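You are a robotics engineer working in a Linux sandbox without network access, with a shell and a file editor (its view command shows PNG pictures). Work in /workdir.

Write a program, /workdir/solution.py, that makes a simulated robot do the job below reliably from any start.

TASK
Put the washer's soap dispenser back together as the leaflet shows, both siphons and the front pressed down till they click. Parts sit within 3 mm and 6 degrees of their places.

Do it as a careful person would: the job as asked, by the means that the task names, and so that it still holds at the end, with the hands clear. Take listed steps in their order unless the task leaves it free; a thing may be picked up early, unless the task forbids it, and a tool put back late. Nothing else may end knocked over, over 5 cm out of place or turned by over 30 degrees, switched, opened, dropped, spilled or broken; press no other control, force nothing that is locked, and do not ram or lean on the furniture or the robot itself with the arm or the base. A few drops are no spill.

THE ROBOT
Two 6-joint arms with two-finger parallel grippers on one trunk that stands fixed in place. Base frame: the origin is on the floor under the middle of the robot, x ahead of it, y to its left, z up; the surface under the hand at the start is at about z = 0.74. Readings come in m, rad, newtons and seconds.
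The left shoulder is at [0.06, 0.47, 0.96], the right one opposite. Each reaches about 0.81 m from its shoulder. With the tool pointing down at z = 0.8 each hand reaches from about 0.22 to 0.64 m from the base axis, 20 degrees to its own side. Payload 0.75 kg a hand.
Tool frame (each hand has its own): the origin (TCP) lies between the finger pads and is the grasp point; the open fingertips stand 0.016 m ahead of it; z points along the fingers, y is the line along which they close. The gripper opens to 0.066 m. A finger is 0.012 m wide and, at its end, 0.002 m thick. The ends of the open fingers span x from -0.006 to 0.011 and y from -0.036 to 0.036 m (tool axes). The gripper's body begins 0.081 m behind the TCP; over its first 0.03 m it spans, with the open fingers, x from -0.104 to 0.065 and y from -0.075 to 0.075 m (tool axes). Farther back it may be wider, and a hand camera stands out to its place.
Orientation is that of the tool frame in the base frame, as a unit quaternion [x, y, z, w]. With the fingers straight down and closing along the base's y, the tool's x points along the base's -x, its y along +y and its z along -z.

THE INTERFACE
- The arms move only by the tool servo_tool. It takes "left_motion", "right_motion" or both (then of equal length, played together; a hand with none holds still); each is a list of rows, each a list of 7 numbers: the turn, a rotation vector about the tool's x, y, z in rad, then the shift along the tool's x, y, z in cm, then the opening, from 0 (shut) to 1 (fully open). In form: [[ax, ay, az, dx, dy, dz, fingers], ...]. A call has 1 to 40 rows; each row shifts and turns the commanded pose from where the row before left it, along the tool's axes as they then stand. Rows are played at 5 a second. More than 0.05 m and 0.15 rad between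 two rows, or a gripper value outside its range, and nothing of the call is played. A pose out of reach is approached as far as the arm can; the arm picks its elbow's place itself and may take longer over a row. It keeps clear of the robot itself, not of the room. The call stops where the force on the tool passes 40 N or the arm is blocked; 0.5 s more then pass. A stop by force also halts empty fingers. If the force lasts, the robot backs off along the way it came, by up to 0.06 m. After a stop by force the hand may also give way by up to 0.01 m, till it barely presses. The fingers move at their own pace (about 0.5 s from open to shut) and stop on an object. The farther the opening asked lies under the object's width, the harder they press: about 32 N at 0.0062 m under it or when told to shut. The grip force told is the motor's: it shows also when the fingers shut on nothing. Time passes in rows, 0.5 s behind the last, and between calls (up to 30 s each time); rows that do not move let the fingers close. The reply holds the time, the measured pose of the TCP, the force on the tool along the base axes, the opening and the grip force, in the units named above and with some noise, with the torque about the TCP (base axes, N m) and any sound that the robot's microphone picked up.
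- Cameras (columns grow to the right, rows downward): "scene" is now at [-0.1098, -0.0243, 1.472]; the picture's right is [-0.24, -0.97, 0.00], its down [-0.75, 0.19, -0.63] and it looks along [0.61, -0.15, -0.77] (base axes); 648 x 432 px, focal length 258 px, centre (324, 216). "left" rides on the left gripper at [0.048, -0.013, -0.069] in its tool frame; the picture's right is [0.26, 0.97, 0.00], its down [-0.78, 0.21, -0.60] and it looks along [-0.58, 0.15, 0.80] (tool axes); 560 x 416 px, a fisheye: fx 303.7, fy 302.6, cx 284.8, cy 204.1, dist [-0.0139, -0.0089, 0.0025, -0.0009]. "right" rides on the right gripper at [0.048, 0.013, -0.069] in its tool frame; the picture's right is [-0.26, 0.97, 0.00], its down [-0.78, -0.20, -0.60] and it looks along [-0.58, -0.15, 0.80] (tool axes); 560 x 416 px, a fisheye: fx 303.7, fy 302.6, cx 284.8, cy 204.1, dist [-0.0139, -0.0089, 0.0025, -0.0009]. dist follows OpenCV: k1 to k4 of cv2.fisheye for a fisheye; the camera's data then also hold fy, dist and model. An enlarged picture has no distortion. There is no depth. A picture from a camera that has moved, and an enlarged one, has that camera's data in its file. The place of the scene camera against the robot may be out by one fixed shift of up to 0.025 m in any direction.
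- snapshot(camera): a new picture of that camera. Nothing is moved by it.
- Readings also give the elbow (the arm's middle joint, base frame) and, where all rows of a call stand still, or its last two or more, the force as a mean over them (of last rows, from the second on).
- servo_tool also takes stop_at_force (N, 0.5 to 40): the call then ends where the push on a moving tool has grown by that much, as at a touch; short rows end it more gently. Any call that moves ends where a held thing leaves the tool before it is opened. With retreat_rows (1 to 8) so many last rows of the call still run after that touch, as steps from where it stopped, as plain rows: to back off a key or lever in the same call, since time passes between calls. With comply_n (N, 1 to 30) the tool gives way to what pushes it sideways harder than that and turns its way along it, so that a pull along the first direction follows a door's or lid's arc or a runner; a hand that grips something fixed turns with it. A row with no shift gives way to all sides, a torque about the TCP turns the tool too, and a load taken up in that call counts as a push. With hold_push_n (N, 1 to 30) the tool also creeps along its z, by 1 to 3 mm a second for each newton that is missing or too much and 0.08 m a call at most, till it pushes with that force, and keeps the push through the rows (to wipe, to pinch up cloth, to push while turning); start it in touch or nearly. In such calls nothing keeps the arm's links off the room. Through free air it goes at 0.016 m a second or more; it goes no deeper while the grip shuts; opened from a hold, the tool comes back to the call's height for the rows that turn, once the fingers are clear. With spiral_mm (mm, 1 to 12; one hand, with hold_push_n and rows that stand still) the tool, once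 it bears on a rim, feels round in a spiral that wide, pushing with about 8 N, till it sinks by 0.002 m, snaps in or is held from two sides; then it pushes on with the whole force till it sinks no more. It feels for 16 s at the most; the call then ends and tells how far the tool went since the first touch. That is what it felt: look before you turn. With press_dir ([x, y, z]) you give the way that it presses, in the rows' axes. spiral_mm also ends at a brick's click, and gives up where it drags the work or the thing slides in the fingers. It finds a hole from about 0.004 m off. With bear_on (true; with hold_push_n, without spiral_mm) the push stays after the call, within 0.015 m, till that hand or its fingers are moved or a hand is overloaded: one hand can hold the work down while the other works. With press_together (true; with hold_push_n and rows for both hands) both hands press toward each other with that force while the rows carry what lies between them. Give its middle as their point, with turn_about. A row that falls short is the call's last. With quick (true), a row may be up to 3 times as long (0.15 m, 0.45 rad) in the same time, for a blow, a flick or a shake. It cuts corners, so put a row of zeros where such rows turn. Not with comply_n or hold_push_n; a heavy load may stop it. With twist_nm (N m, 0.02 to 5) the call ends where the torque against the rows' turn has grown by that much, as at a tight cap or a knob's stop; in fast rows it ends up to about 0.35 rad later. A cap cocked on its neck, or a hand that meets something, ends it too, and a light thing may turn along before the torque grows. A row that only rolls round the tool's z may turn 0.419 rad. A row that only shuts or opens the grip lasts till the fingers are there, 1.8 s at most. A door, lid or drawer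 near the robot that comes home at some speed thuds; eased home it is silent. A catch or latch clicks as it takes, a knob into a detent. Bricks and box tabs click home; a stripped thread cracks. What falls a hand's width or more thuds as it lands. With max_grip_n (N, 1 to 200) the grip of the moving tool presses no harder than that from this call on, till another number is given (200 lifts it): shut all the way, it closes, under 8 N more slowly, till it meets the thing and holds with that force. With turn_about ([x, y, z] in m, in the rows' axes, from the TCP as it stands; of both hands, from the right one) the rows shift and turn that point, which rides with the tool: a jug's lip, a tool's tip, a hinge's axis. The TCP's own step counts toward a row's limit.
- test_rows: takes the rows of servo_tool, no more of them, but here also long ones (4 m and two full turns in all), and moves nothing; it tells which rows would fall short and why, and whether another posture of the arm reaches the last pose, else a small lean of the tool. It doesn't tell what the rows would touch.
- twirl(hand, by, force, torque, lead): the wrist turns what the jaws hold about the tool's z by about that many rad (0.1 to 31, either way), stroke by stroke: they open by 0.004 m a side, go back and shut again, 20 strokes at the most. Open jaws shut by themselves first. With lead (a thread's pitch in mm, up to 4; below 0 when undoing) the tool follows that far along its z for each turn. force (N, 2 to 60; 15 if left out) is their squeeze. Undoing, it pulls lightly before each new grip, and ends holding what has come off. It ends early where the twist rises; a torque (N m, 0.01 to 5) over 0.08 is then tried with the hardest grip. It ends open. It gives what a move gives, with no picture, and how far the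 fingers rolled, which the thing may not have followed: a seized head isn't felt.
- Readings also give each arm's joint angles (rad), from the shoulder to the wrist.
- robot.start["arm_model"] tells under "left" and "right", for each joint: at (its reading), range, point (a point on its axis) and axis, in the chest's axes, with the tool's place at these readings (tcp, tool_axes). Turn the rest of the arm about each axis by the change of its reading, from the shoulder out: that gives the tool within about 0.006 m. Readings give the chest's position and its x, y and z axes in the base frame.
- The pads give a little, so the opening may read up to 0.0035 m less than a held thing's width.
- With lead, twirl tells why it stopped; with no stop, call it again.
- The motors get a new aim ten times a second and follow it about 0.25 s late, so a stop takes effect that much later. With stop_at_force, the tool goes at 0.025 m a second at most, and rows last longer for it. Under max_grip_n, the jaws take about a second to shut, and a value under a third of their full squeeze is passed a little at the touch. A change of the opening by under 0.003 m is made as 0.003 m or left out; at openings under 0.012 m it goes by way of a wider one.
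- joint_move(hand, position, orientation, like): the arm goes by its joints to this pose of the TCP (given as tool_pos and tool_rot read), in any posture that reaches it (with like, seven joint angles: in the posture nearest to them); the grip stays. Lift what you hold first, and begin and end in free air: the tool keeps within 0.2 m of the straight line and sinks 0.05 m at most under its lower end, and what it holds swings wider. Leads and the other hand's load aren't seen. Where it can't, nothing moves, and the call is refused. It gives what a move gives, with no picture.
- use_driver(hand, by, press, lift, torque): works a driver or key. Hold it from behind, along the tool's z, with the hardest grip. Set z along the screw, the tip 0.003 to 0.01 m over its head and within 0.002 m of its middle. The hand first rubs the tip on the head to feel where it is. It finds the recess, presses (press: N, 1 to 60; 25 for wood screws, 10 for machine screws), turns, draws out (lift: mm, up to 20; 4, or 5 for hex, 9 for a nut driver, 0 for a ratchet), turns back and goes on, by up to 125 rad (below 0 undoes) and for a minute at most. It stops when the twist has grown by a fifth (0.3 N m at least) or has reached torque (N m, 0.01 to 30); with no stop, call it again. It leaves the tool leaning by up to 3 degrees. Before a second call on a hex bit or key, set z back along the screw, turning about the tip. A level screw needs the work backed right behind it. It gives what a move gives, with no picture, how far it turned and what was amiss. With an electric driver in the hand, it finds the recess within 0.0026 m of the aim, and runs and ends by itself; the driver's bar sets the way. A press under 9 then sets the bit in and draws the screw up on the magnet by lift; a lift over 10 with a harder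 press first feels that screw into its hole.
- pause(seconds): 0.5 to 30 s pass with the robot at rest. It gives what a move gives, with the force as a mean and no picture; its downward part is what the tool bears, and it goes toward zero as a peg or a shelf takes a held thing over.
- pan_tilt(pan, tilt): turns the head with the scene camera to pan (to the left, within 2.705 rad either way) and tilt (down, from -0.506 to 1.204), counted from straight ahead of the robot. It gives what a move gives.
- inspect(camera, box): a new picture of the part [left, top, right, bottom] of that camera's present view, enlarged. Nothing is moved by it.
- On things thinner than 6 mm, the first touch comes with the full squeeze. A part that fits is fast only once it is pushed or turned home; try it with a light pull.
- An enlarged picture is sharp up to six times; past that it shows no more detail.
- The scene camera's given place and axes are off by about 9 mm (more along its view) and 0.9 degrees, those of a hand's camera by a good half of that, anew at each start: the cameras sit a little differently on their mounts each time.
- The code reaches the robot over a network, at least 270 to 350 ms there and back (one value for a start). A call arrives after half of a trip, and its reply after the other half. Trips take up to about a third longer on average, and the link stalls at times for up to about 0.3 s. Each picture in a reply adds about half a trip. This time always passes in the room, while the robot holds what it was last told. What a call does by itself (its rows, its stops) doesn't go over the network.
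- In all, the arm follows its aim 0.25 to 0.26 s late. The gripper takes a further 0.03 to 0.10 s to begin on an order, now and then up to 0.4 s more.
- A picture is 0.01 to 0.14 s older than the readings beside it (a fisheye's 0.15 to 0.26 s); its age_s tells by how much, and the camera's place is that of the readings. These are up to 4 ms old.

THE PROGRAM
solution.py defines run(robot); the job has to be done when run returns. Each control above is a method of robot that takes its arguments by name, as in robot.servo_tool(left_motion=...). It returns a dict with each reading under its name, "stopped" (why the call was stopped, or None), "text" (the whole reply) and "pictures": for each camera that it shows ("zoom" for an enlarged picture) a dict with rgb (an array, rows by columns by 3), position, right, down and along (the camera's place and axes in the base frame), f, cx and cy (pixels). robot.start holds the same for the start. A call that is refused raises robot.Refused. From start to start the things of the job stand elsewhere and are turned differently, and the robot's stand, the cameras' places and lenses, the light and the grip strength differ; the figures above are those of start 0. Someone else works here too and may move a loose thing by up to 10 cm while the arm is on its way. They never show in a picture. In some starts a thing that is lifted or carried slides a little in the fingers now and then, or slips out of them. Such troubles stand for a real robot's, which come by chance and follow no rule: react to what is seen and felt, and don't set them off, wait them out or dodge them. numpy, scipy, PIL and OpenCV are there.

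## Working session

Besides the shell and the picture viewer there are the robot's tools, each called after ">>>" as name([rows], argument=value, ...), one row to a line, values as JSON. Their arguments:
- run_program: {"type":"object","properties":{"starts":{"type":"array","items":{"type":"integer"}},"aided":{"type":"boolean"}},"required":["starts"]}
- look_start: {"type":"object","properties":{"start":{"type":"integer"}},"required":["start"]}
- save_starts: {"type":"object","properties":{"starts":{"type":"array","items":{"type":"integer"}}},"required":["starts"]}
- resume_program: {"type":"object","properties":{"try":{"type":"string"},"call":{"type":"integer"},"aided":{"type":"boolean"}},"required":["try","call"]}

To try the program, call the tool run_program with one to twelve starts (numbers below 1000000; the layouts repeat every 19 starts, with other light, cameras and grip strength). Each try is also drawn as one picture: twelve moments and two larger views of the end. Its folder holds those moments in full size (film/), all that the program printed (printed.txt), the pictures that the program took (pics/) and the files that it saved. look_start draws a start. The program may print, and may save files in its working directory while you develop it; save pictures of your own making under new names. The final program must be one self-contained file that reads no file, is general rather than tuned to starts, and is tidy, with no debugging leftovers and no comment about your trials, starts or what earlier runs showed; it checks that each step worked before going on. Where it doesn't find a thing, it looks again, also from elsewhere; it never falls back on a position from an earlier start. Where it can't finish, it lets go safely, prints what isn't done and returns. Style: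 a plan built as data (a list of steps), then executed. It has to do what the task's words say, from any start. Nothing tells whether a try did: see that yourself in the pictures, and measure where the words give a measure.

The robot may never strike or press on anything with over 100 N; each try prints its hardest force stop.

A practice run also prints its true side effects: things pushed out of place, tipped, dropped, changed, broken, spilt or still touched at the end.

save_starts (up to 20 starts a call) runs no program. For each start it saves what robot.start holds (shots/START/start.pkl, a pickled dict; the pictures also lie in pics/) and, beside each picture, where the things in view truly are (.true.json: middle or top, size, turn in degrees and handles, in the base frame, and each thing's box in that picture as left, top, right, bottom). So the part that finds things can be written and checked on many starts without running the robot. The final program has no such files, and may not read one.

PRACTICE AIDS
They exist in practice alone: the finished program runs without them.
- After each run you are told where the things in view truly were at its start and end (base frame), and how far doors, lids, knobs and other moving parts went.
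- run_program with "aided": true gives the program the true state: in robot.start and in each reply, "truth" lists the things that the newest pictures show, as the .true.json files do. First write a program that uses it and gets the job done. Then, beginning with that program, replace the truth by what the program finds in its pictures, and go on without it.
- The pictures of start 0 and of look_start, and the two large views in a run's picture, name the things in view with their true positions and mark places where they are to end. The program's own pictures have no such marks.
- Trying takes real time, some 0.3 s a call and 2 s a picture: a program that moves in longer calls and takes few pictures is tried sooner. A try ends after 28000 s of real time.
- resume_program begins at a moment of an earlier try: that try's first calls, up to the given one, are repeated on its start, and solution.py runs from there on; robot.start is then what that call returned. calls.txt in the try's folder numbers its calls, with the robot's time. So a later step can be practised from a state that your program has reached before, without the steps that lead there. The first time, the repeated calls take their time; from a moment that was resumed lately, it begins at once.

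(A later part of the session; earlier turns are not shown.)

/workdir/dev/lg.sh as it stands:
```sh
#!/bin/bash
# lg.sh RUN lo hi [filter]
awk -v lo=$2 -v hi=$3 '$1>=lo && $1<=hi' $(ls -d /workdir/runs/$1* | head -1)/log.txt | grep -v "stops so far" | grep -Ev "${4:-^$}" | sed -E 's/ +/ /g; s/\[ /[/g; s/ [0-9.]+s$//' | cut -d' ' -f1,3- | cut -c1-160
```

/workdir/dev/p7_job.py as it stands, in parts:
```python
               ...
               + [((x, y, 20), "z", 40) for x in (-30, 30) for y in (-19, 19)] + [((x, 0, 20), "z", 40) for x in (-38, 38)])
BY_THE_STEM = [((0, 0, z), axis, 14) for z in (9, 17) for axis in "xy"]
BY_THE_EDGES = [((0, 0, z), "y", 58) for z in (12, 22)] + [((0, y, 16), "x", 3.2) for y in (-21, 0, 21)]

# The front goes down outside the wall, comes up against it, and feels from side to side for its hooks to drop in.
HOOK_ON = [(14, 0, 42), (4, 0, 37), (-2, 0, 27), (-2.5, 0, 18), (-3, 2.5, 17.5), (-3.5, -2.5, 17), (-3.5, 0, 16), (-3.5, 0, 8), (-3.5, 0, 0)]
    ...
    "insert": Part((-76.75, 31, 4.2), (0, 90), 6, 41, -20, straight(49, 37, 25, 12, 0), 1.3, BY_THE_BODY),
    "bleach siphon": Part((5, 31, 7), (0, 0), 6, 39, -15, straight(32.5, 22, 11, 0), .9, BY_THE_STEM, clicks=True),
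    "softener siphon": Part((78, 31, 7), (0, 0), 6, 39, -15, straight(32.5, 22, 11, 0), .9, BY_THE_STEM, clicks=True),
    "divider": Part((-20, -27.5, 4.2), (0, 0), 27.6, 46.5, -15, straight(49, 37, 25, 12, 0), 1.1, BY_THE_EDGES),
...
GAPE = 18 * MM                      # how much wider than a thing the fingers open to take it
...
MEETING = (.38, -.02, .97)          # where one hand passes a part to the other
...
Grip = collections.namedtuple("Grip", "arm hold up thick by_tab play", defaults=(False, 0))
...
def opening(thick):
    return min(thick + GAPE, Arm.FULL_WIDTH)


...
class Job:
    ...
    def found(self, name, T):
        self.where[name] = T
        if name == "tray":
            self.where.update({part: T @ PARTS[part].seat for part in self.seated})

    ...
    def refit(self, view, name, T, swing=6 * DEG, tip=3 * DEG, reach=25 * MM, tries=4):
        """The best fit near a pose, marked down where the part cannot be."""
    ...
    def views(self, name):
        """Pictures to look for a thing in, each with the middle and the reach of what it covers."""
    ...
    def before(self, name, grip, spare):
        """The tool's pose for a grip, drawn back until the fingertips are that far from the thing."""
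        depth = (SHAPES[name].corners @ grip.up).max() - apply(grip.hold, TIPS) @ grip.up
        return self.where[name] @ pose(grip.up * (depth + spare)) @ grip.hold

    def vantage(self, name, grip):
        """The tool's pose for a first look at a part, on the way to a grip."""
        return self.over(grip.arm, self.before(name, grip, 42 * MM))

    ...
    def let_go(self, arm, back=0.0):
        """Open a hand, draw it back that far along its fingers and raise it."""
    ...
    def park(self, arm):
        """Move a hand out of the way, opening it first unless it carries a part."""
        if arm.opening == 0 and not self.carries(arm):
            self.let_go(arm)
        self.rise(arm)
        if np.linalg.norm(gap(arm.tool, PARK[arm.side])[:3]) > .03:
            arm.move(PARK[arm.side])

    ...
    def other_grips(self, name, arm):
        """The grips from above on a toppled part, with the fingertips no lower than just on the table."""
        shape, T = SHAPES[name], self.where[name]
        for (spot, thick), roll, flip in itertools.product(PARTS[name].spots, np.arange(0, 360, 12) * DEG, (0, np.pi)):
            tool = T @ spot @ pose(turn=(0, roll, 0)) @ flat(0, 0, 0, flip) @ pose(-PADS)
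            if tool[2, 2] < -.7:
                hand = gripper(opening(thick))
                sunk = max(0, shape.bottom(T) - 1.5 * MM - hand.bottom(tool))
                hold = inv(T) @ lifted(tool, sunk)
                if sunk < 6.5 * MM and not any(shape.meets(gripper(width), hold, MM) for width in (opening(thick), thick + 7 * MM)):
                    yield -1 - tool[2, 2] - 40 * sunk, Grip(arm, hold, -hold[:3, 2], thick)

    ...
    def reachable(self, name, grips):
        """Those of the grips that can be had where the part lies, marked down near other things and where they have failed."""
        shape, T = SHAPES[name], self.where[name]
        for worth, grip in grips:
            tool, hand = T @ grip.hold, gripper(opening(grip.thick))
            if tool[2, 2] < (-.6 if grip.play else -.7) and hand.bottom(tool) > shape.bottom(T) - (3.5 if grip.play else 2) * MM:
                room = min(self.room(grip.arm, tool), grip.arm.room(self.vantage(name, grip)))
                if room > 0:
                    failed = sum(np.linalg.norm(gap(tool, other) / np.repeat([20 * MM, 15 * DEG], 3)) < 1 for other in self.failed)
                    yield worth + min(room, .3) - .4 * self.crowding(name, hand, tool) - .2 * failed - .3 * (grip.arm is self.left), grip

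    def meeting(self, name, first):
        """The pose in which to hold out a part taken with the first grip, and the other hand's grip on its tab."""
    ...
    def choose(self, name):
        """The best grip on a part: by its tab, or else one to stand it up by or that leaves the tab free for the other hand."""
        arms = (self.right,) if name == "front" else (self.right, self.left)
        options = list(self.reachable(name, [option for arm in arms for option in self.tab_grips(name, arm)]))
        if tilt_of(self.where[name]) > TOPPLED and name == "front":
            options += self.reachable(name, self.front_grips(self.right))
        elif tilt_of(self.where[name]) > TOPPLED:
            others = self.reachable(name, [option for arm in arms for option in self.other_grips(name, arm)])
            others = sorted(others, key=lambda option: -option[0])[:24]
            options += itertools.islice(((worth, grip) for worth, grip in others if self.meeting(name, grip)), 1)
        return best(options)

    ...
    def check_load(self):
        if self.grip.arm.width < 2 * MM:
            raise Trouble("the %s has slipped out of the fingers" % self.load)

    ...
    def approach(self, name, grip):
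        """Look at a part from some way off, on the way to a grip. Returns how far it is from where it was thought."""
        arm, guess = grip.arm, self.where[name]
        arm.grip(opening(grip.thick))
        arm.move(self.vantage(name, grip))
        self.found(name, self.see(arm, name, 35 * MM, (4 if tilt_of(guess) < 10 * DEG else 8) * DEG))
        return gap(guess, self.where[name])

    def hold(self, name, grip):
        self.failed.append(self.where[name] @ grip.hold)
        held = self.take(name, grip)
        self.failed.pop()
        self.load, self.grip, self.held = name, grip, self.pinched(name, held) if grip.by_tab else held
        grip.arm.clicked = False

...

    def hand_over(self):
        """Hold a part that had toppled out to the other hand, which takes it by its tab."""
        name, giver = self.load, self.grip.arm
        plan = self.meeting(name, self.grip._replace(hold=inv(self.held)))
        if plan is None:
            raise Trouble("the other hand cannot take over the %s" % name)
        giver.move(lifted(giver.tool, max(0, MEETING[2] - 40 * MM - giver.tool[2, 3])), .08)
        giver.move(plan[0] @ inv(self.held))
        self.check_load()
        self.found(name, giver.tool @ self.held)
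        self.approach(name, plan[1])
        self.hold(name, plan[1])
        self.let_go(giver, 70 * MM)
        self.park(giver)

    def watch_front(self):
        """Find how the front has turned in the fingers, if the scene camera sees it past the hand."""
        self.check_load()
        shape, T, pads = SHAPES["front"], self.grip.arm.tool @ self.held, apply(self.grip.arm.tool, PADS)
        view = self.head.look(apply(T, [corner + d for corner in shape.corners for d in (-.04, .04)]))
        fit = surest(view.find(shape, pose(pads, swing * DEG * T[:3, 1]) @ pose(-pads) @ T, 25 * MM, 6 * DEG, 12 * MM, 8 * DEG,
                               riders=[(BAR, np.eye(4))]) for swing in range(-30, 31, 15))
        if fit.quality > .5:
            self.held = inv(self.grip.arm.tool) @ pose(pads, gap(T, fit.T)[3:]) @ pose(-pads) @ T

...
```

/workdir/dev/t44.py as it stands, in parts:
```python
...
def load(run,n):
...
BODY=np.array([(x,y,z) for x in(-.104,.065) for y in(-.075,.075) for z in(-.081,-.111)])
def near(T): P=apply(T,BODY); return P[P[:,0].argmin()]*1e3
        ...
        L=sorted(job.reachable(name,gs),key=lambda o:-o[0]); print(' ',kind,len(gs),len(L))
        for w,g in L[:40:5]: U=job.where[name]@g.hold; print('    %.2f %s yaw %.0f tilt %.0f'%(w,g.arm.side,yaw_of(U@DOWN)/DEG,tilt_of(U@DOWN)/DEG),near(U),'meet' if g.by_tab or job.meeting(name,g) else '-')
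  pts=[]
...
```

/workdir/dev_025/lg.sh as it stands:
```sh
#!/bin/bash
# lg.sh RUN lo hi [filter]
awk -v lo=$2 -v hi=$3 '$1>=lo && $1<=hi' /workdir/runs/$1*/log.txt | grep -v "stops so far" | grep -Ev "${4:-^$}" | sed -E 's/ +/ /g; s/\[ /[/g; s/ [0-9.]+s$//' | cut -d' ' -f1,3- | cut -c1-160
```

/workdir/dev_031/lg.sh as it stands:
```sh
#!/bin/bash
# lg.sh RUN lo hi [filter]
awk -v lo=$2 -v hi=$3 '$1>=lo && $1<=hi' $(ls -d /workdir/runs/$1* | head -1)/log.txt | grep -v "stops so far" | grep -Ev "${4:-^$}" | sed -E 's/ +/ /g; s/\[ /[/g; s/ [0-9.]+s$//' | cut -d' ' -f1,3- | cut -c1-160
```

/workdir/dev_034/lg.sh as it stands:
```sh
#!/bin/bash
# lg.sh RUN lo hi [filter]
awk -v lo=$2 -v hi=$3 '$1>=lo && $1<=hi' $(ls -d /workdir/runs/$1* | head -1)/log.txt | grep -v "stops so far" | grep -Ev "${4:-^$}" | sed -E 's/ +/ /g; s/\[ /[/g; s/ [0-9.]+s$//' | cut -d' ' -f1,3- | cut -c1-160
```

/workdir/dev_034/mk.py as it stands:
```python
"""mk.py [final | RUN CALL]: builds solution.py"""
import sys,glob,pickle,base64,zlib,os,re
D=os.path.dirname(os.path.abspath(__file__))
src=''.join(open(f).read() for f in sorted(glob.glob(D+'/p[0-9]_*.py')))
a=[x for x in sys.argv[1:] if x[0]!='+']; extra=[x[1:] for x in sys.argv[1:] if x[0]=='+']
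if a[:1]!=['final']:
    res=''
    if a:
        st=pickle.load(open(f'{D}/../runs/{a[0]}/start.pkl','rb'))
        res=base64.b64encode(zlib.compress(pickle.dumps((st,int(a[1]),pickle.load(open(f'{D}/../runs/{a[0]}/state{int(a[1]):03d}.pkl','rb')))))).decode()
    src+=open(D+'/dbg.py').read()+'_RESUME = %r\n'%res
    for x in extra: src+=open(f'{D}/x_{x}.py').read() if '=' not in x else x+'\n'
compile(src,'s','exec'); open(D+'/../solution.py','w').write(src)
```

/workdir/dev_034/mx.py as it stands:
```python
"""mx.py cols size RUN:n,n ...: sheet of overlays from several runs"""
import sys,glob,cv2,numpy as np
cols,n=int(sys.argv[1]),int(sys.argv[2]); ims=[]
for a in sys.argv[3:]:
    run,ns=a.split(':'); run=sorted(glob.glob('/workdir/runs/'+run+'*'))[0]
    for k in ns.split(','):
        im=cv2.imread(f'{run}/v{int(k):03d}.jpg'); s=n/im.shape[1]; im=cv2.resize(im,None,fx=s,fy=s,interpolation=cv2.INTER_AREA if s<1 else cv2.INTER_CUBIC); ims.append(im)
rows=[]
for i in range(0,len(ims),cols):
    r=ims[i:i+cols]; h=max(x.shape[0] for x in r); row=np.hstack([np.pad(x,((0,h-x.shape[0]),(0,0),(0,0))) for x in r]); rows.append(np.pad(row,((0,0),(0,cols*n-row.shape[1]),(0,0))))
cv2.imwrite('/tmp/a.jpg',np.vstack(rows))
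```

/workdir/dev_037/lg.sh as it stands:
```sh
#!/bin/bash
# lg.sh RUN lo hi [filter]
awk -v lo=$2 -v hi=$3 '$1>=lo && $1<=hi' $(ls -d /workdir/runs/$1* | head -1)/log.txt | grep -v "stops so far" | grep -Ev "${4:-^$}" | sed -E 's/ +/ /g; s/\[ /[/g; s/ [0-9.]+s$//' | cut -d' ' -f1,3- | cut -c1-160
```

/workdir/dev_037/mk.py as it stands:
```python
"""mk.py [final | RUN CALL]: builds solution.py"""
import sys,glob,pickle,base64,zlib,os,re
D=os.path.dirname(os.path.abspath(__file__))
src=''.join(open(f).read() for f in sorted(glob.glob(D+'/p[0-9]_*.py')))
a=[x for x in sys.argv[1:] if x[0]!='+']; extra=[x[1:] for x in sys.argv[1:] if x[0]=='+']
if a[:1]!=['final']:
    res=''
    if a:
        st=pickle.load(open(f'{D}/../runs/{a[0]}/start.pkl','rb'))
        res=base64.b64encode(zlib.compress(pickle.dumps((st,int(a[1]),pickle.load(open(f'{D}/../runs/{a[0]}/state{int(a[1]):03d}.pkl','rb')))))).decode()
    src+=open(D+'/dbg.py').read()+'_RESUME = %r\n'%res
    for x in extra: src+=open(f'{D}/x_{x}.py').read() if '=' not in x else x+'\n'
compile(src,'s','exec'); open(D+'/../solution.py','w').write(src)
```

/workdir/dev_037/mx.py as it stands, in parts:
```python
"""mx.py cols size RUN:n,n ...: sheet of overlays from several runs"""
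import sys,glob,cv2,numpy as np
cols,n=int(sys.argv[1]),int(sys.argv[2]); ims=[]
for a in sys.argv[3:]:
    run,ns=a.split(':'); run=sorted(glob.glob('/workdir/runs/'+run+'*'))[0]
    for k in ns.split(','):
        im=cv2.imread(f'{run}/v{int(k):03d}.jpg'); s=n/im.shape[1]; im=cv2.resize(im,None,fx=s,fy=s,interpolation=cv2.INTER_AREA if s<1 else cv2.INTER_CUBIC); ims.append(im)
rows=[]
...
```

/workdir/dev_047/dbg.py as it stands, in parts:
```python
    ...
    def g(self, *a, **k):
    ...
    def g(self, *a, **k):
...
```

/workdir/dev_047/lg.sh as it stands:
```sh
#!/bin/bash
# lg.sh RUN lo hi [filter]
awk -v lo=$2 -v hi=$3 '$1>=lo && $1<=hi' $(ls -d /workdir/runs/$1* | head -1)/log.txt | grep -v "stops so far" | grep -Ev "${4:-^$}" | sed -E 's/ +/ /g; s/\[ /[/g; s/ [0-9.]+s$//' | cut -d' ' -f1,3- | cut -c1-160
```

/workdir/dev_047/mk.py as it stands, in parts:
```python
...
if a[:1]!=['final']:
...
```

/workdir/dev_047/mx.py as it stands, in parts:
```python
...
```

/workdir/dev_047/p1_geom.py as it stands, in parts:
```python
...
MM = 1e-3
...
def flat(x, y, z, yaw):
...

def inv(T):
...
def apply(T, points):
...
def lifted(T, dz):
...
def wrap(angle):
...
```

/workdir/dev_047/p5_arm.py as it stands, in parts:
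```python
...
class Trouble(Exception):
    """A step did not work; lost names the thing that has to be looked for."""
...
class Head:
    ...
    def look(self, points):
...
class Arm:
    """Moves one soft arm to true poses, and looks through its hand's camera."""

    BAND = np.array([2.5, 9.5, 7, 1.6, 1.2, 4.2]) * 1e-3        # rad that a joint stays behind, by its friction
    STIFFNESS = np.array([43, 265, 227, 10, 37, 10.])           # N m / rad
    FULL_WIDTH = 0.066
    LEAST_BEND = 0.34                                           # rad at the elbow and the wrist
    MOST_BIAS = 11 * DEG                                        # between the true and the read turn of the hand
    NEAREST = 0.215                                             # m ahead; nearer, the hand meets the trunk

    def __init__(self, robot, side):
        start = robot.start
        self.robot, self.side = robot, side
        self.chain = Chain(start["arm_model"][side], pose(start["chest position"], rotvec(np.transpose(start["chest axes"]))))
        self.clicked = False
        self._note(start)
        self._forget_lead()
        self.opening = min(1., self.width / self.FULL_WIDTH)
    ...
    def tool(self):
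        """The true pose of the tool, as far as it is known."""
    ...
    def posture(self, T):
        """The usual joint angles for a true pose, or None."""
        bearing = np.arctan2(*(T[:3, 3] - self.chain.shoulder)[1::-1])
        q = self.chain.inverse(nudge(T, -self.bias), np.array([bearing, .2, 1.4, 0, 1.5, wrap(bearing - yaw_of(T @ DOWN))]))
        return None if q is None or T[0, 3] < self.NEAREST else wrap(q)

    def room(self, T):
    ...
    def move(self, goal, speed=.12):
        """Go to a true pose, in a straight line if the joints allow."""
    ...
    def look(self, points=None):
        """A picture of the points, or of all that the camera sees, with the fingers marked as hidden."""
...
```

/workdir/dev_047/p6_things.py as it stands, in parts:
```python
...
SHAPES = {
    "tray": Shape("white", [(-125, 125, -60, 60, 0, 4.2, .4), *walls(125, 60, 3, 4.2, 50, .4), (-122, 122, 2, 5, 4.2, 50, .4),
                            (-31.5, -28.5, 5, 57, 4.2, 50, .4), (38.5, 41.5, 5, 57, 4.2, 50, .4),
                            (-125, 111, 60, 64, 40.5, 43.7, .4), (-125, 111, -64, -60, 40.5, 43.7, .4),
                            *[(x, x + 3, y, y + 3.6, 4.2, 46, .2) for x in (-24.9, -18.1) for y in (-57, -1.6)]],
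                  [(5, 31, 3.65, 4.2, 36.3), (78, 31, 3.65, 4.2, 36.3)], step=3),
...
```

```bash
cd /workdir/dev; python3 - <<'E'
s=open('p5_arm.py').read()
s=s.replace('''    NEAREST = 0.215                                             # m ahead; nearer, the hand meets the trunk
''','''    BODY = np.array(list(itertools.product((-104, 65), (-75, 75), (-111, -81)))) * MM       # the gripper's, in the tool's frame
''')
s=s.replace('''        return None if q is None or T[0, 3] < self.NEAREST else wrap(q)
''','''        return None if q is None or self._cramped(T) else wrap(q)

    def _cramped(self, T):
        """Whether the hand would meet the robot's trunk or the stand under it."""
        x, _, z = apply(T, self.BODY).T
        return T[0, 3] < .215 or (x < np.where(z < .86, .19, .12)).any()
''')
open('p5_arm.py','w').write(s)
s=open('p6_things.py').read()
s=s.replace('''BY_THE_EDGES =''','''BY_THE_CAP = [((x, 0, 36), "y", 48) for x in (-14, 0, 14)]
BY_THE_EDGES =''')
s=s.replace('''# The front goes down''','''
def by_the_stem_or_cap(length):
    return ([((0, 0, z), axis, 14) for z in (9, 17) for axis in "xy"]
            + [((x, 0, 36), "y", 48) for x in (-14, 14)] + [((0, y, 36), "x", length) for y in (-14, 14)])


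# The front goes down''')
s=s.replace('''BY_THE_STEM = [((0, 0, z), axis, 14) for z in (9, 17) for axis in "xy"]
BY_THE_CAP = [((x, 0, 36), "y", 48) for x in (-14, 0, 14)]
''','')
s=s.replace('''.9, BY_THE_STEM, clicks=True),
    "softener''','''.9, by_the_stem_or_cap(48), clicks=True),
    "softener''').replace('.9, BY_THE_STEM, clicks=True','.9, by_the_stem_or_cap(62), clicks=True')
open('p6_things.py','w').write(s)
s=open('p7_job.py').read()
s=s.replace('''                    yield -1 - tool[2, 2] - 40 * sunk, Grip(arm, hold, -hold[:3, 2], thick)''','''                    tight = thick + GAPE - opening(thick)
                    yield -1 - tool[2, 2] - 40 * sunk - 4 * thick - 20 * tight, Grip(arm, hold, -hold[:3, 2], thick)''')
s=s.replace('''if tool[2, 2] < (-.6 if grip.play else -.7) and hand''','''if tool[2, 2] < -.6 and hand''')
s=s.replace("- .2 * failed","- .3 * failed")
a=s.index('    def hand_over'); b=s.index('    def watch_front')
s=s[:a]+'''    def crossed(self, name, arm):
        """Whether a hand sees a part better turned by a quarter: from below, a square cap does not tell how its tab stands."""
        view = arm.look(apply(self.where[name], 1.5 * SHAPES[name].corners))
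        as_thought, turned = (self.refit(view, name, self.where[name] @ flat(0, 0, 0, turn)) for turn in (0, np.pi / 2))
        return turned.merit > as_thought.merit

    def hand_over(self):
        """Hold a part that had toppled out to the other hand, which takes it by its tab."""
        name, giver = self.load, self.grip.arm
        giver.move(lifted(giver.tool, max(0, MEETING[2] - 40 * MM - giver.tool[2, 3])), .08)
        for again in (False, True):
            T, grip = self.meeting(name, self.grip._replace(hold=inv(self.held))) or (None, None)
            if grip is None:
                raise Trouble("the other hand cannot take over the %s" % name)
            giver.move(T @ inv(self.held))
            self.check_load()
            self.found(name, giver.tool @ self.held)
            self.approach(name, grip)
            if again or not self.crossed(name, grip.arm):
                break
            self.held = self.held @ flat(0, 0, 0, np.pi / 2)
            self.park(grip.arm)
        self.hold(name, grip)
        self.let_go(giver, 70 * MM)
        self.park(giver)

'''+s[b:]
open('p7_job.py','w').write(s)
s=open('t44.py').read()
s=s[:s.index('  pts=[]')].replace("for w,g in L[:40:5]","for w,g in L[:12:3]").replace("print('    %.2f %s yaw","print('    %.0f'%(g.thick*1e3),'%.2f %s yaw")
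open('t44.py','w').write(s)
E
sed -n '/^ACROSS/,/^PARTS/p' p6_things.py; python3 t44.py; cat > t45.py <<'E'
from t44 import *
job=load('050_start12',136); V=views('050_start12')
for n in (158,176):
    v,calls,items=V[n]; T=v.camera@items[0][1]
    print(n,[ '%.2f/%.2f'%(f.merit,f.quality) for f in (job.refit(v,'bleach siphon',T@flat(0,0,0,t)) for t in (0,np.pi/2))])
E
python3 t45.py
```

```text
050_start16 before [ 322.42 -408.49  800.45] body [ 273.72 -473.03  899.82] vantage [ 287.02 -476.65  960.91] q [0.12 0.33 2.15 0.17 1.02 0.27]
  tab 40 0
  other 14 7
    14 -1.03 right yaw -15 tilt 22 [ 260.06 -469.32  864.59] meet
    14 -1.53 right yaw -15 tilt 34 [ 281.92 -475.24  867.16] meet
    14 -2.05 right yaw 165 tilt 34 [ 251.88 -467.11  889.06] meet
158 ['2.43/0.56', '2.59/0.61']
176 ['2.43/0.57', '2.54/0.60']Traceback (most recent call last):
  File "/workdir/dev/t44.py", line 17, in <module>
    job=load(run,n); g=job.choose(name); T=job.before(name,g,.005); print(run,'before',T[:3,3]*1e3,'body',near(T),'vantage',near(job.vantage(name,g)),'q',g.arm.posture(T))
                                           ~~~~~~~~~~^^^^^^^^^^^^^
  File "p7_job", line 321, in before
AttributeError: 'NoneType' object has no attribute 'up'
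```

```bash
cd /workdir/dev; grep -n -E "ACROSS|stem|STEM|CAP" p6_things.py | cut -c1-170; sed -i 's/for n in (158,176)/for n in (158,162,179,181,198)/' t45.py; python3 t45.py
```

```text
158 ['2.43/0.56', '2.59/0.61']
162 ['2.23/0.43', '2.42/0.51']
179 ['2.30/0.46', '2.45/0.53']
181 ['2.30/0.45', '2.42/0.51']
198 ['2.27/0.45', '2.44/0.53']
```

```bash
cd /workdir/dev; wc p6_things.py p5_arm.py p7_job.py; ls -la p6_things.py ../dev_047/p6_things.py; diff p6_things.py ../dev_047/p6_things.py | cut -c1-160 | head -40; ls p*.py; grep -ln "BY_THE_STEM\|ACROSS" *.py
```

```text
   36   375  2406 p6_things.py
  311  1943 15510 p5_arm.py
  815  5824 44291 p7_job.py
 1162  8142 62207 total
-rw-r--r-- 1 agent agent 2406 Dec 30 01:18 ../dev_047/p6_things.py
-rw-r--r-- 1 agent agent 2406 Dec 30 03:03 p6_things.py
p1_geom.py
p2_shape.py
p3_view.py
p4_chain.py
p5_arm.py
p6_things.py
p7_job.py
p7_job.py
```

```bash
cd /workdir/dev; python3 - <<'E'
s=open('p7_job.py').read()
def rep(a,b):
    global s
    assert s.count(a)==1,a
    s=s.replace(a,b)
rep('''BY_THE_STEM = [((0, 0, z), axis, 14) for z in (9, 17) for axis in "xy"]
''','''BY_THE_STEM = [((0, 0, z), axis, 14) for z in (9, 17) for axis in "xy"]
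BY_THE_CAP = {length: [((x, 0, 36), "y", 48) for x in (-14, 14)] + [((0, y, 36), "x", length) for y in (-14, 14)] for length in (48, 62)}
''')
rep('''.9, BY_THE_STEM, clicks=True),
    "softener''','''.9, BY_THE_STEM + BY_THE_CAP[48], clicks=True),
    "softener''')
rep('.9, BY_THE_STEM, clicks=True','.9, BY_THE_STEM + BY_THE_CAP[62], clicks=True')
open('p7_job.py','w').write(s)
s=open('t44.py').read()
rep("g=job.choose(name); T=job.before(name,g,.005); print(run,'before',T[:3,3]*1e3,'body',near(T),'vantage',near(job.vantage(name,g)),'q',g.arm.posture(T))","print(run)")
open('t44.py','w').write(s)
E
python3 t44.py
```

```text
050_start16
  tab 40 0
  other 70 22
    48 -0.47 right yaw 165 tilt 2 [ 164.91 -443.54  895.37] -
    48 -0.76 right yaw -15 tilt 10 [ 216.67 -457.56  853.89] -
    48 -0.76 right yaw 165 tilt 22 [ 208.97 -455.49  903.  ] meet
    48 -0.95 right yaw 165 tilt 34 [ 235.17 -462.59  914.06] meet
050_start9
  tab 40 0
  other 58 32
    48 -1.11 right yaw 177 tilt 10 [ 269.31 -115.93  880.53] meet
    48 -1.12 right yaw -2 tilt 14 [ 292.41 -114.56  893.91] -
    48 -1.17 right yaw -0 tilt 24 [ 271.53 -116.97  875.12] meet
    48 -1.42 left yaw -2 tilt 14 [ 292.41 -114.56  893.91] -
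050_start1
  tab 40 0
  other 80 26
    48 0.11 right yaw -171 tilt 4 [ 243.76 -192.48  881.21] -
    48 0.07 right yaw 9 tilt 16 [ 309.61 -182.51  887.87] -
    48 -0.01 right yaw -171 tilt 28 [ 291.29 -185.35  914.21] -
    48 -0.12 right yaw 9 tilt 40 [ 354.11 -175.77  893.2 ] -
```

```bash
cd /workdir/dev; sed -i 's/key=lambda option: -option\[0\])\[:24\]/key=lambda option: -option[0])[:60]/' p7_job.py; grep -c ':60\]' p7_job.py; python3 mk.py 050_start12 127 '+PLAN[PLAN.index(("put_in","softener siphon")):]=[]'
```

```text
1
```

>>> resume_program(try="runs/050_start12", call=127, aided=true)

```text
start 12: the program ran to its end; ended at 566 s after 70 calls; force stops 0; side effects: none; picture: runs/051_start12/film.png
truly, at the start (base frame, m): soap dispenser middle [0.395, 0.151, 0.765], turned -103.0 degrees; soap divider middle [0.345, -0.298, 0.778], turned -90.0 degrees; prewash insert middle [0.342, -0.036, 0.775], turned 10.0 degrees; bleach siphon middle [0.301, -0.225, 0.774], turned -90.0 degrees; softener siphon middle [0.389, -0.225, 0.774], turned -90.0 degrees; dispenser front middle [0.345, -0.372, 0.786], turned -90.0 degrees; draining board middle [0.345, -0.24, 0.752], turned -90.0 degrees; dispenser leaflet middle [0.663, 0.019, 0.873], turned -98.0 degrees; network plug middle [0.466, -0.438, 0.746], turned 90.0 degrees
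truly, at the end (base frame, m): soap dispenser middle [0.37, 0.027, 0.765], turned -180.0 degrees; soap divider middle [0.345, -0.298, 0.778], turned -90.0 degrees; prewash insert middle [0.446, -0.003, 0.776], turned 1.0 degrees; bleach siphon middle [0.365, -0.004, 0.775], turned -179.0 degrees; softener siphon middle [0.389, -0.225, 0.774], turned -90.0 degrees; dispenser front middle [0.345, -0.372, 0.786], turned -90.0 degrees; bottom letter boxes door middle [0.447, -0.606, 1.07], turned to 0.0 degrees (shut 0.0, open 105.0); draining board middle [0.345, -0.24, 0.752], turned -90.0 degrees; network plug middle [0.466, -0.438, 0.746], turned 90.0 degrees; dispenser leaflet middle [0.663, 0.019, 0.873], turned -98.0 degrees; network plug middle [0.466, -0.482, 0.746], turned 90.0 degrees; third letter boxes door middle [0.447, -0.606, 1.21], turned to 0.0 degrees (shut 0.0, open 105.0); power plug middle [0.468, -0.538, 0.745], turned 90.0 degrees; blue network lead middle [0.598, -0.46, 0.743]; power plug middle [0.468, -0.582, 0.745], turned 90.0 degrees; black power lead middle [0.598, -0.56, 0.742]
truly, parts that move: bottom letter boxes door turns from 0 (shut) to 105 (open) degrees: 0 at the start, 0 to 0 on the way, 0 at the end; third letter boxes door turns from 0 (shut) to 105 (open) degrees: 0 at the start, 0 to 0 on the way, 0 at the end
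The dispenser is put together.
```

```bash
cd /workdir; dev/lg.sh 051 0 900 "find|settle|_bear|move|shift|grip [1-9]|see_both|fit |sweep" | head -24; cd dev; python3 mk.py 050_start9 146 '+PLAN[PLAN.index(("put_in","divider")):]=[]'
```

```text
127 == recover
128 grip 0.0 -> 0.0
135 second_look 3.24 t138 3.24 t138 3.24 t138 3.24 t138 3.24 t138 3.23 t138 3.22 t138 3.22 t138
135 == put_in bleach siphon
135 choose right tab False thick 14.0 hold [0. 2.5 -0.3] tool (391.6 -119.7 790.1) yaw 144.3 tilt 6.0
139 choose right tab False thick 14.0 hold [0. 2.5 -0.3] tool (390.4 -120.9 789.7) yaw 144.0 tilt 4.7
151 grip 0.0 -> 13.9
170 grip 0.0 -> 4.9
174 hand_over done
176 level bias [-2.1 1.4 1.8]
181 line_up 4 calls
193 > heard: snap
195 press clicked True after 11
```

>>> resume_program(try="runs/050_start9", call=146, aided=true)

```text
start 9: the program ran to its end; ended at 1066 s after 176 calls; force stops 0; side effects: none; picture: runs/052_start9/film.png
truly, at the start (base frame, m): soap dispenser middle [0.419, 0.119, 0.765], turned -95.0 degrees; soap divider middle [0.372, -0.326, 0.778], turned -89.0 degrees; prewash insert middle [0.4, -0.127, 0.778], turned 159.0 degrees; bleach siphon middle [0.327, -0.254, 0.774], turned -89.0 degrees; softener siphon middle [0.399, -0.243, 0.774], turned 117.0 degrees; dispenser front middle [0.374, -0.401, 0.786], turned -89.0 degrees; draining board middle [0.371, -0.268, 0.752], turned -89.0 degrees; network plug middle [0.516, -0.488, 0.746], turned 90.0 degrees; dispenser leaflet middle [0.726, 0.002, 0.873], turned -94.0 degrees
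truly, at the end (base frame, m): soap dispenser middle [0.388, 0.051, 0.765], turned -180.0 degrees; soap divider middle [0.374, -0.326, 0.778], turned -89.0 degrees; prewash insert middle [0.464, 0.021, 0.776], turned -180.0 degrees; bleach siphon middle [0.383, 0.02, 0.775], turned 0.0 degrees; softener siphon middle [0.31, 0.019, 0.775], turned 0.0 degrees; dispenser front middle [0.375, -0.401, 0.786], turned -89.0 degrees; bottom letter boxes door middle [0.497, -0.656, 1.07], turned to 0.0 degrees (shut 0.0, open 105.0); draining board middle [0.374, -0.268, 0.752], turned -89.0 degrees; network plug middle [0.516, -0.488, 0.746], turned 90.0 degrees; network plug middle [0.516, -0.532, 0.746], turned 90.0 degrees; third letter boxes door middle [0.497, -0.656, 1.21], turned to 0.0 degrees (shut 0.0, open 105.0); power plug middle [0.518, -0.588, 0.745], turned 90.0 degrees; blue network lead middle [0.648, -0.51, 0.743]; power plug middle [0.518, -0.632, 0.745], turned 90.0 degrees; dispenser leaflet middle [0.726, 0.002, 0.873], turned -94.0 degrees; black power lead middle [0.648, -0.61, 0.742]
truly, parts that move: bottom letter boxes door turns from 0 (shut) to 105 (open) degrees: 0 at the start, 0 to 0 on the way, 0 at the end; third letter boxes door turns from 0 (shut) to 105 (open) degrees: 0 at the start, 0 to 0 on the way, 0 at the end
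Trouble: the right hand has not got round the softener siphon
Trouble: the right hand has not got round the softener siphon
Trouble: the right hand has not got round the softener siphon
Trouble: the softener siphon is not where it was
The dispenser is put together.
```

```bash
cd /workdir; dev/lg.sh 052 0 900 "find|settle|_bear|move|shift|grip [1-9]|see_both|fit |sweep" | head -30; cd dev; python3 mk.py 050_start16 122 '+PLAN[PLAN.index(("put_in","softener siphon")):]=[]'
```

```text
146 == recover
147 grip 0.0 -> 0.0
154 second_look 
159 second_look 
164 second_look 
177 second_look 1.68 t68 1.55 t103
193 second_look 2.80 t51 2.56 t129 2.53 t51 2.45 t128 2.42 t129 2.21 t142
193 == put_in softener siphon
193 choose right tab False thick 48.0 hold [-23. -0. 39.4] tool (372.0 -60.8 783.2) yaw 177.4 tilt 10.3
197 choose right tab False thick 48.0 hold [-23. 0. 39.4] tool (371.6 -61.8 785.0) yaw 177.2 tilt 9.4
206 !! TROUBLE the right hand has not got round the softener siphon
206 == recover
209 == put_in softener siphon
209 choose right tab False thick 48.0 hold [-21.5 0. 42.1] tool (375.0 -59.9 785.2) yaw -0.7 tilt 22.6
212 choose right tab False thick 48.0 hold [-21.5 0. 42.1] tool (374.4 -57.7 788.4) yaw -3.1 tilt 25.9
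221 !! TROUBLE the right hand has not got round the softener siphon
221 == recover
223 == put_in softener siphon
223 choose right tab False thick 48.0 hold [-23.6 0. 35.5] tool (367.5 -57.5 785.6) yaw 179.7 tilt 23.2
227 choose right tab False thick 48.0 hold [-23.6 0. 35.5] tool (368.1 -58.8 782.1) yaw 179.5 tilt 22.5
235 !! TROUBLE the right hand has not got round the softener siphon
235 == recover
238 == put_in softener siphon
238 choose right tab False thick 48.0 hold [-23. 0. 39.4] tool (371.7 -57.8 785.5) yaw 178.3 tilt 7.6
242 choose right tab False thick 48.0 hold [-23. 0. 39.4] tool (371.3 -61.6 784.6) yaw 177.1 tilt 9.5
252 grip 0.0 -> 46.8
265 !! TROUBLE the softener siphon is not where it was
265 == recover
266 grip 0.0 -> 46.8
269 == put_in softener siphon
```

>>> resume_program(try="runs/050_start16", call=122, aided=true)

```text
start 16: the program ran to its end; ended at 583 s after 77 calls; force stops 0; side effects: none; picture: runs/053_start16/film.png
truly, at the start (base frame, m): soap dispenser middle [0.387, 0.125, 0.765], turned 109.0 degrees; soap divider middle [0.34, -0.39, 0.778], turned -91.0 degrees; prewash insert middle [0.343, -0.138, 0.776], turned -174.0 degrees; bleach siphon middle [0.291, -0.298, 0.774], turned -109.0 degrees; softener siphon middle [0.385, -0.318, 0.774], turned -91.0 degrees; dispenser front middle [0.338, -0.464, 0.786], turned -91.0 degrees; draining board middle [0.341, -0.332, 0.752], turned -91.0 degrees; dispenser leaflet middle [0.68, 0.023, 0.873], turned -104.0 degrees; network plug middle [0.466, -0.538, 0.746], turned 90.0 degrees
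truly, at the end (base frame, m): soap dispenser middle [0.369, 0.025, 0.765], turned -179.0 degrees; soap divider middle [0.341, -0.389, 0.778], turned -91.0 degrees; prewash insert middle [0.446, -0.006, 0.776], turned 1.0 degrees; bleach siphon middle [0.365, -0.006, 0.775], turned 1.0 degrees; softener siphon middle [0.385, -0.318, 0.774], turned -91.0 degrees; dispenser front middle [0.339, -0.464, 0.786], turned -91.0 degrees; draining board middle [0.341, -0.332, 0.752], turned -91.0 degrees; dispenser leaflet middle [0.68, 0.023, 0.873], turned -104.0 degrees; network plug middle [0.466, -0.538, 0.746], turned 90.0 degrees; bottom letter boxes door middle [0.447, -0.706, 1.07], turned to 0.0 degrees (shut 0.0, open 105.0); network plug middle [0.466, -0.582, 0.746], turned 90.0 degrees; blue network lead middle [0.598, -0.56, 0.743]; power plug middle [0.468, -0.638, 0.745], turned 90.0 degrees; third letter boxes door middle [0.447, -0.706, 1.21], turned to 0.0 degrees (shut 0.0, open 105.0); power plug middle [0.468, -0.682, 0.745], turned 90.0 degrees; black power lead middle [0.598, -0.66, 0.742]
truly, parts that move: bottom letter boxes door turns from 0 (shut) to 105 (open) degrees: 0 at the start, 0 to 0 on the way, 0 at the end; third letter boxes door turns from 0 (shut) to 105 (open) degrees: 0 at the start, 0 to 0 on the way, 0 at the end
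The dispenser is put together.
```

```bash
cd /workdir; dev/lg.sh 053 0 900 "find|settle|_bear|move|shift|grip [1-9]|see_both|fit |sweep" | head -30
```

```text
122 == recover
123 grip 0.0 -> 0.0
130 second_look 2.96 t63 2.95 t63 2.94 t62 2.93 t62 2.59 t62 2.59 t62 2.57 t62 2.57 t62
130 == put_in bleach siphon
130 choose right tab False thick 48.0 hold [-21.5 -0. 42.1] tool (290.2 -399.8 788.5) yaw 165.3 tilt 9.1
134 choose right tab False thick 48.0 hold [-23.6 0. 35.5] tool (294.5 -398.9 785.9) yaw -14.6 tilt 3.6
149 grip 0.0 -> 46.8
165 grip 0.0 -> 4.8
169 hand_over done
171 level bias [-0.3 0.8 -2.4]
185 line_up 13 calls
195 > heard: snap
197 press clicked True after 9
```

```bash
cd /workdir; dev/lg.sh 052 197 266 "scan|grip [1-9]|move|settle|== |choose" | cut -c1-135 | grep -E "shift|TROUBLE" ; python3 dev/mx.py 4 330 052:205,206,221,235,251,261,265 2>&1 | tail -1
```

```text
205 shift [-1.5 -3.8 -24.5] short [-4.3 -7.8 -22.6] F [-0.9 -1.2 26.6]
206 !! TROUBLE the right hand has not got round the softener siphon
220 shift [9.5 -4.5 -24.2] short [3.3 -10. -18.5] F [-6.1 -6.1 20.8]
221 !! TROUBLE the right hand has not got round the softener siphon
234 shift [9.7 -3.5 -25.4] short [1.8 -8. -10. ] F [-4.4 -6.7 11.3]
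235 !! TROUBLE the right hand has not got round the softener siphon
250 shift [-1.5 -3.9 -24.5] short [1.8 0.5 -0.1] F [-1.2 -1.2 2.3]
265 !! TROUBLE the softener siphon is not where it was
AttributeError: 'NoneType' object has no attribute 'shape'
```

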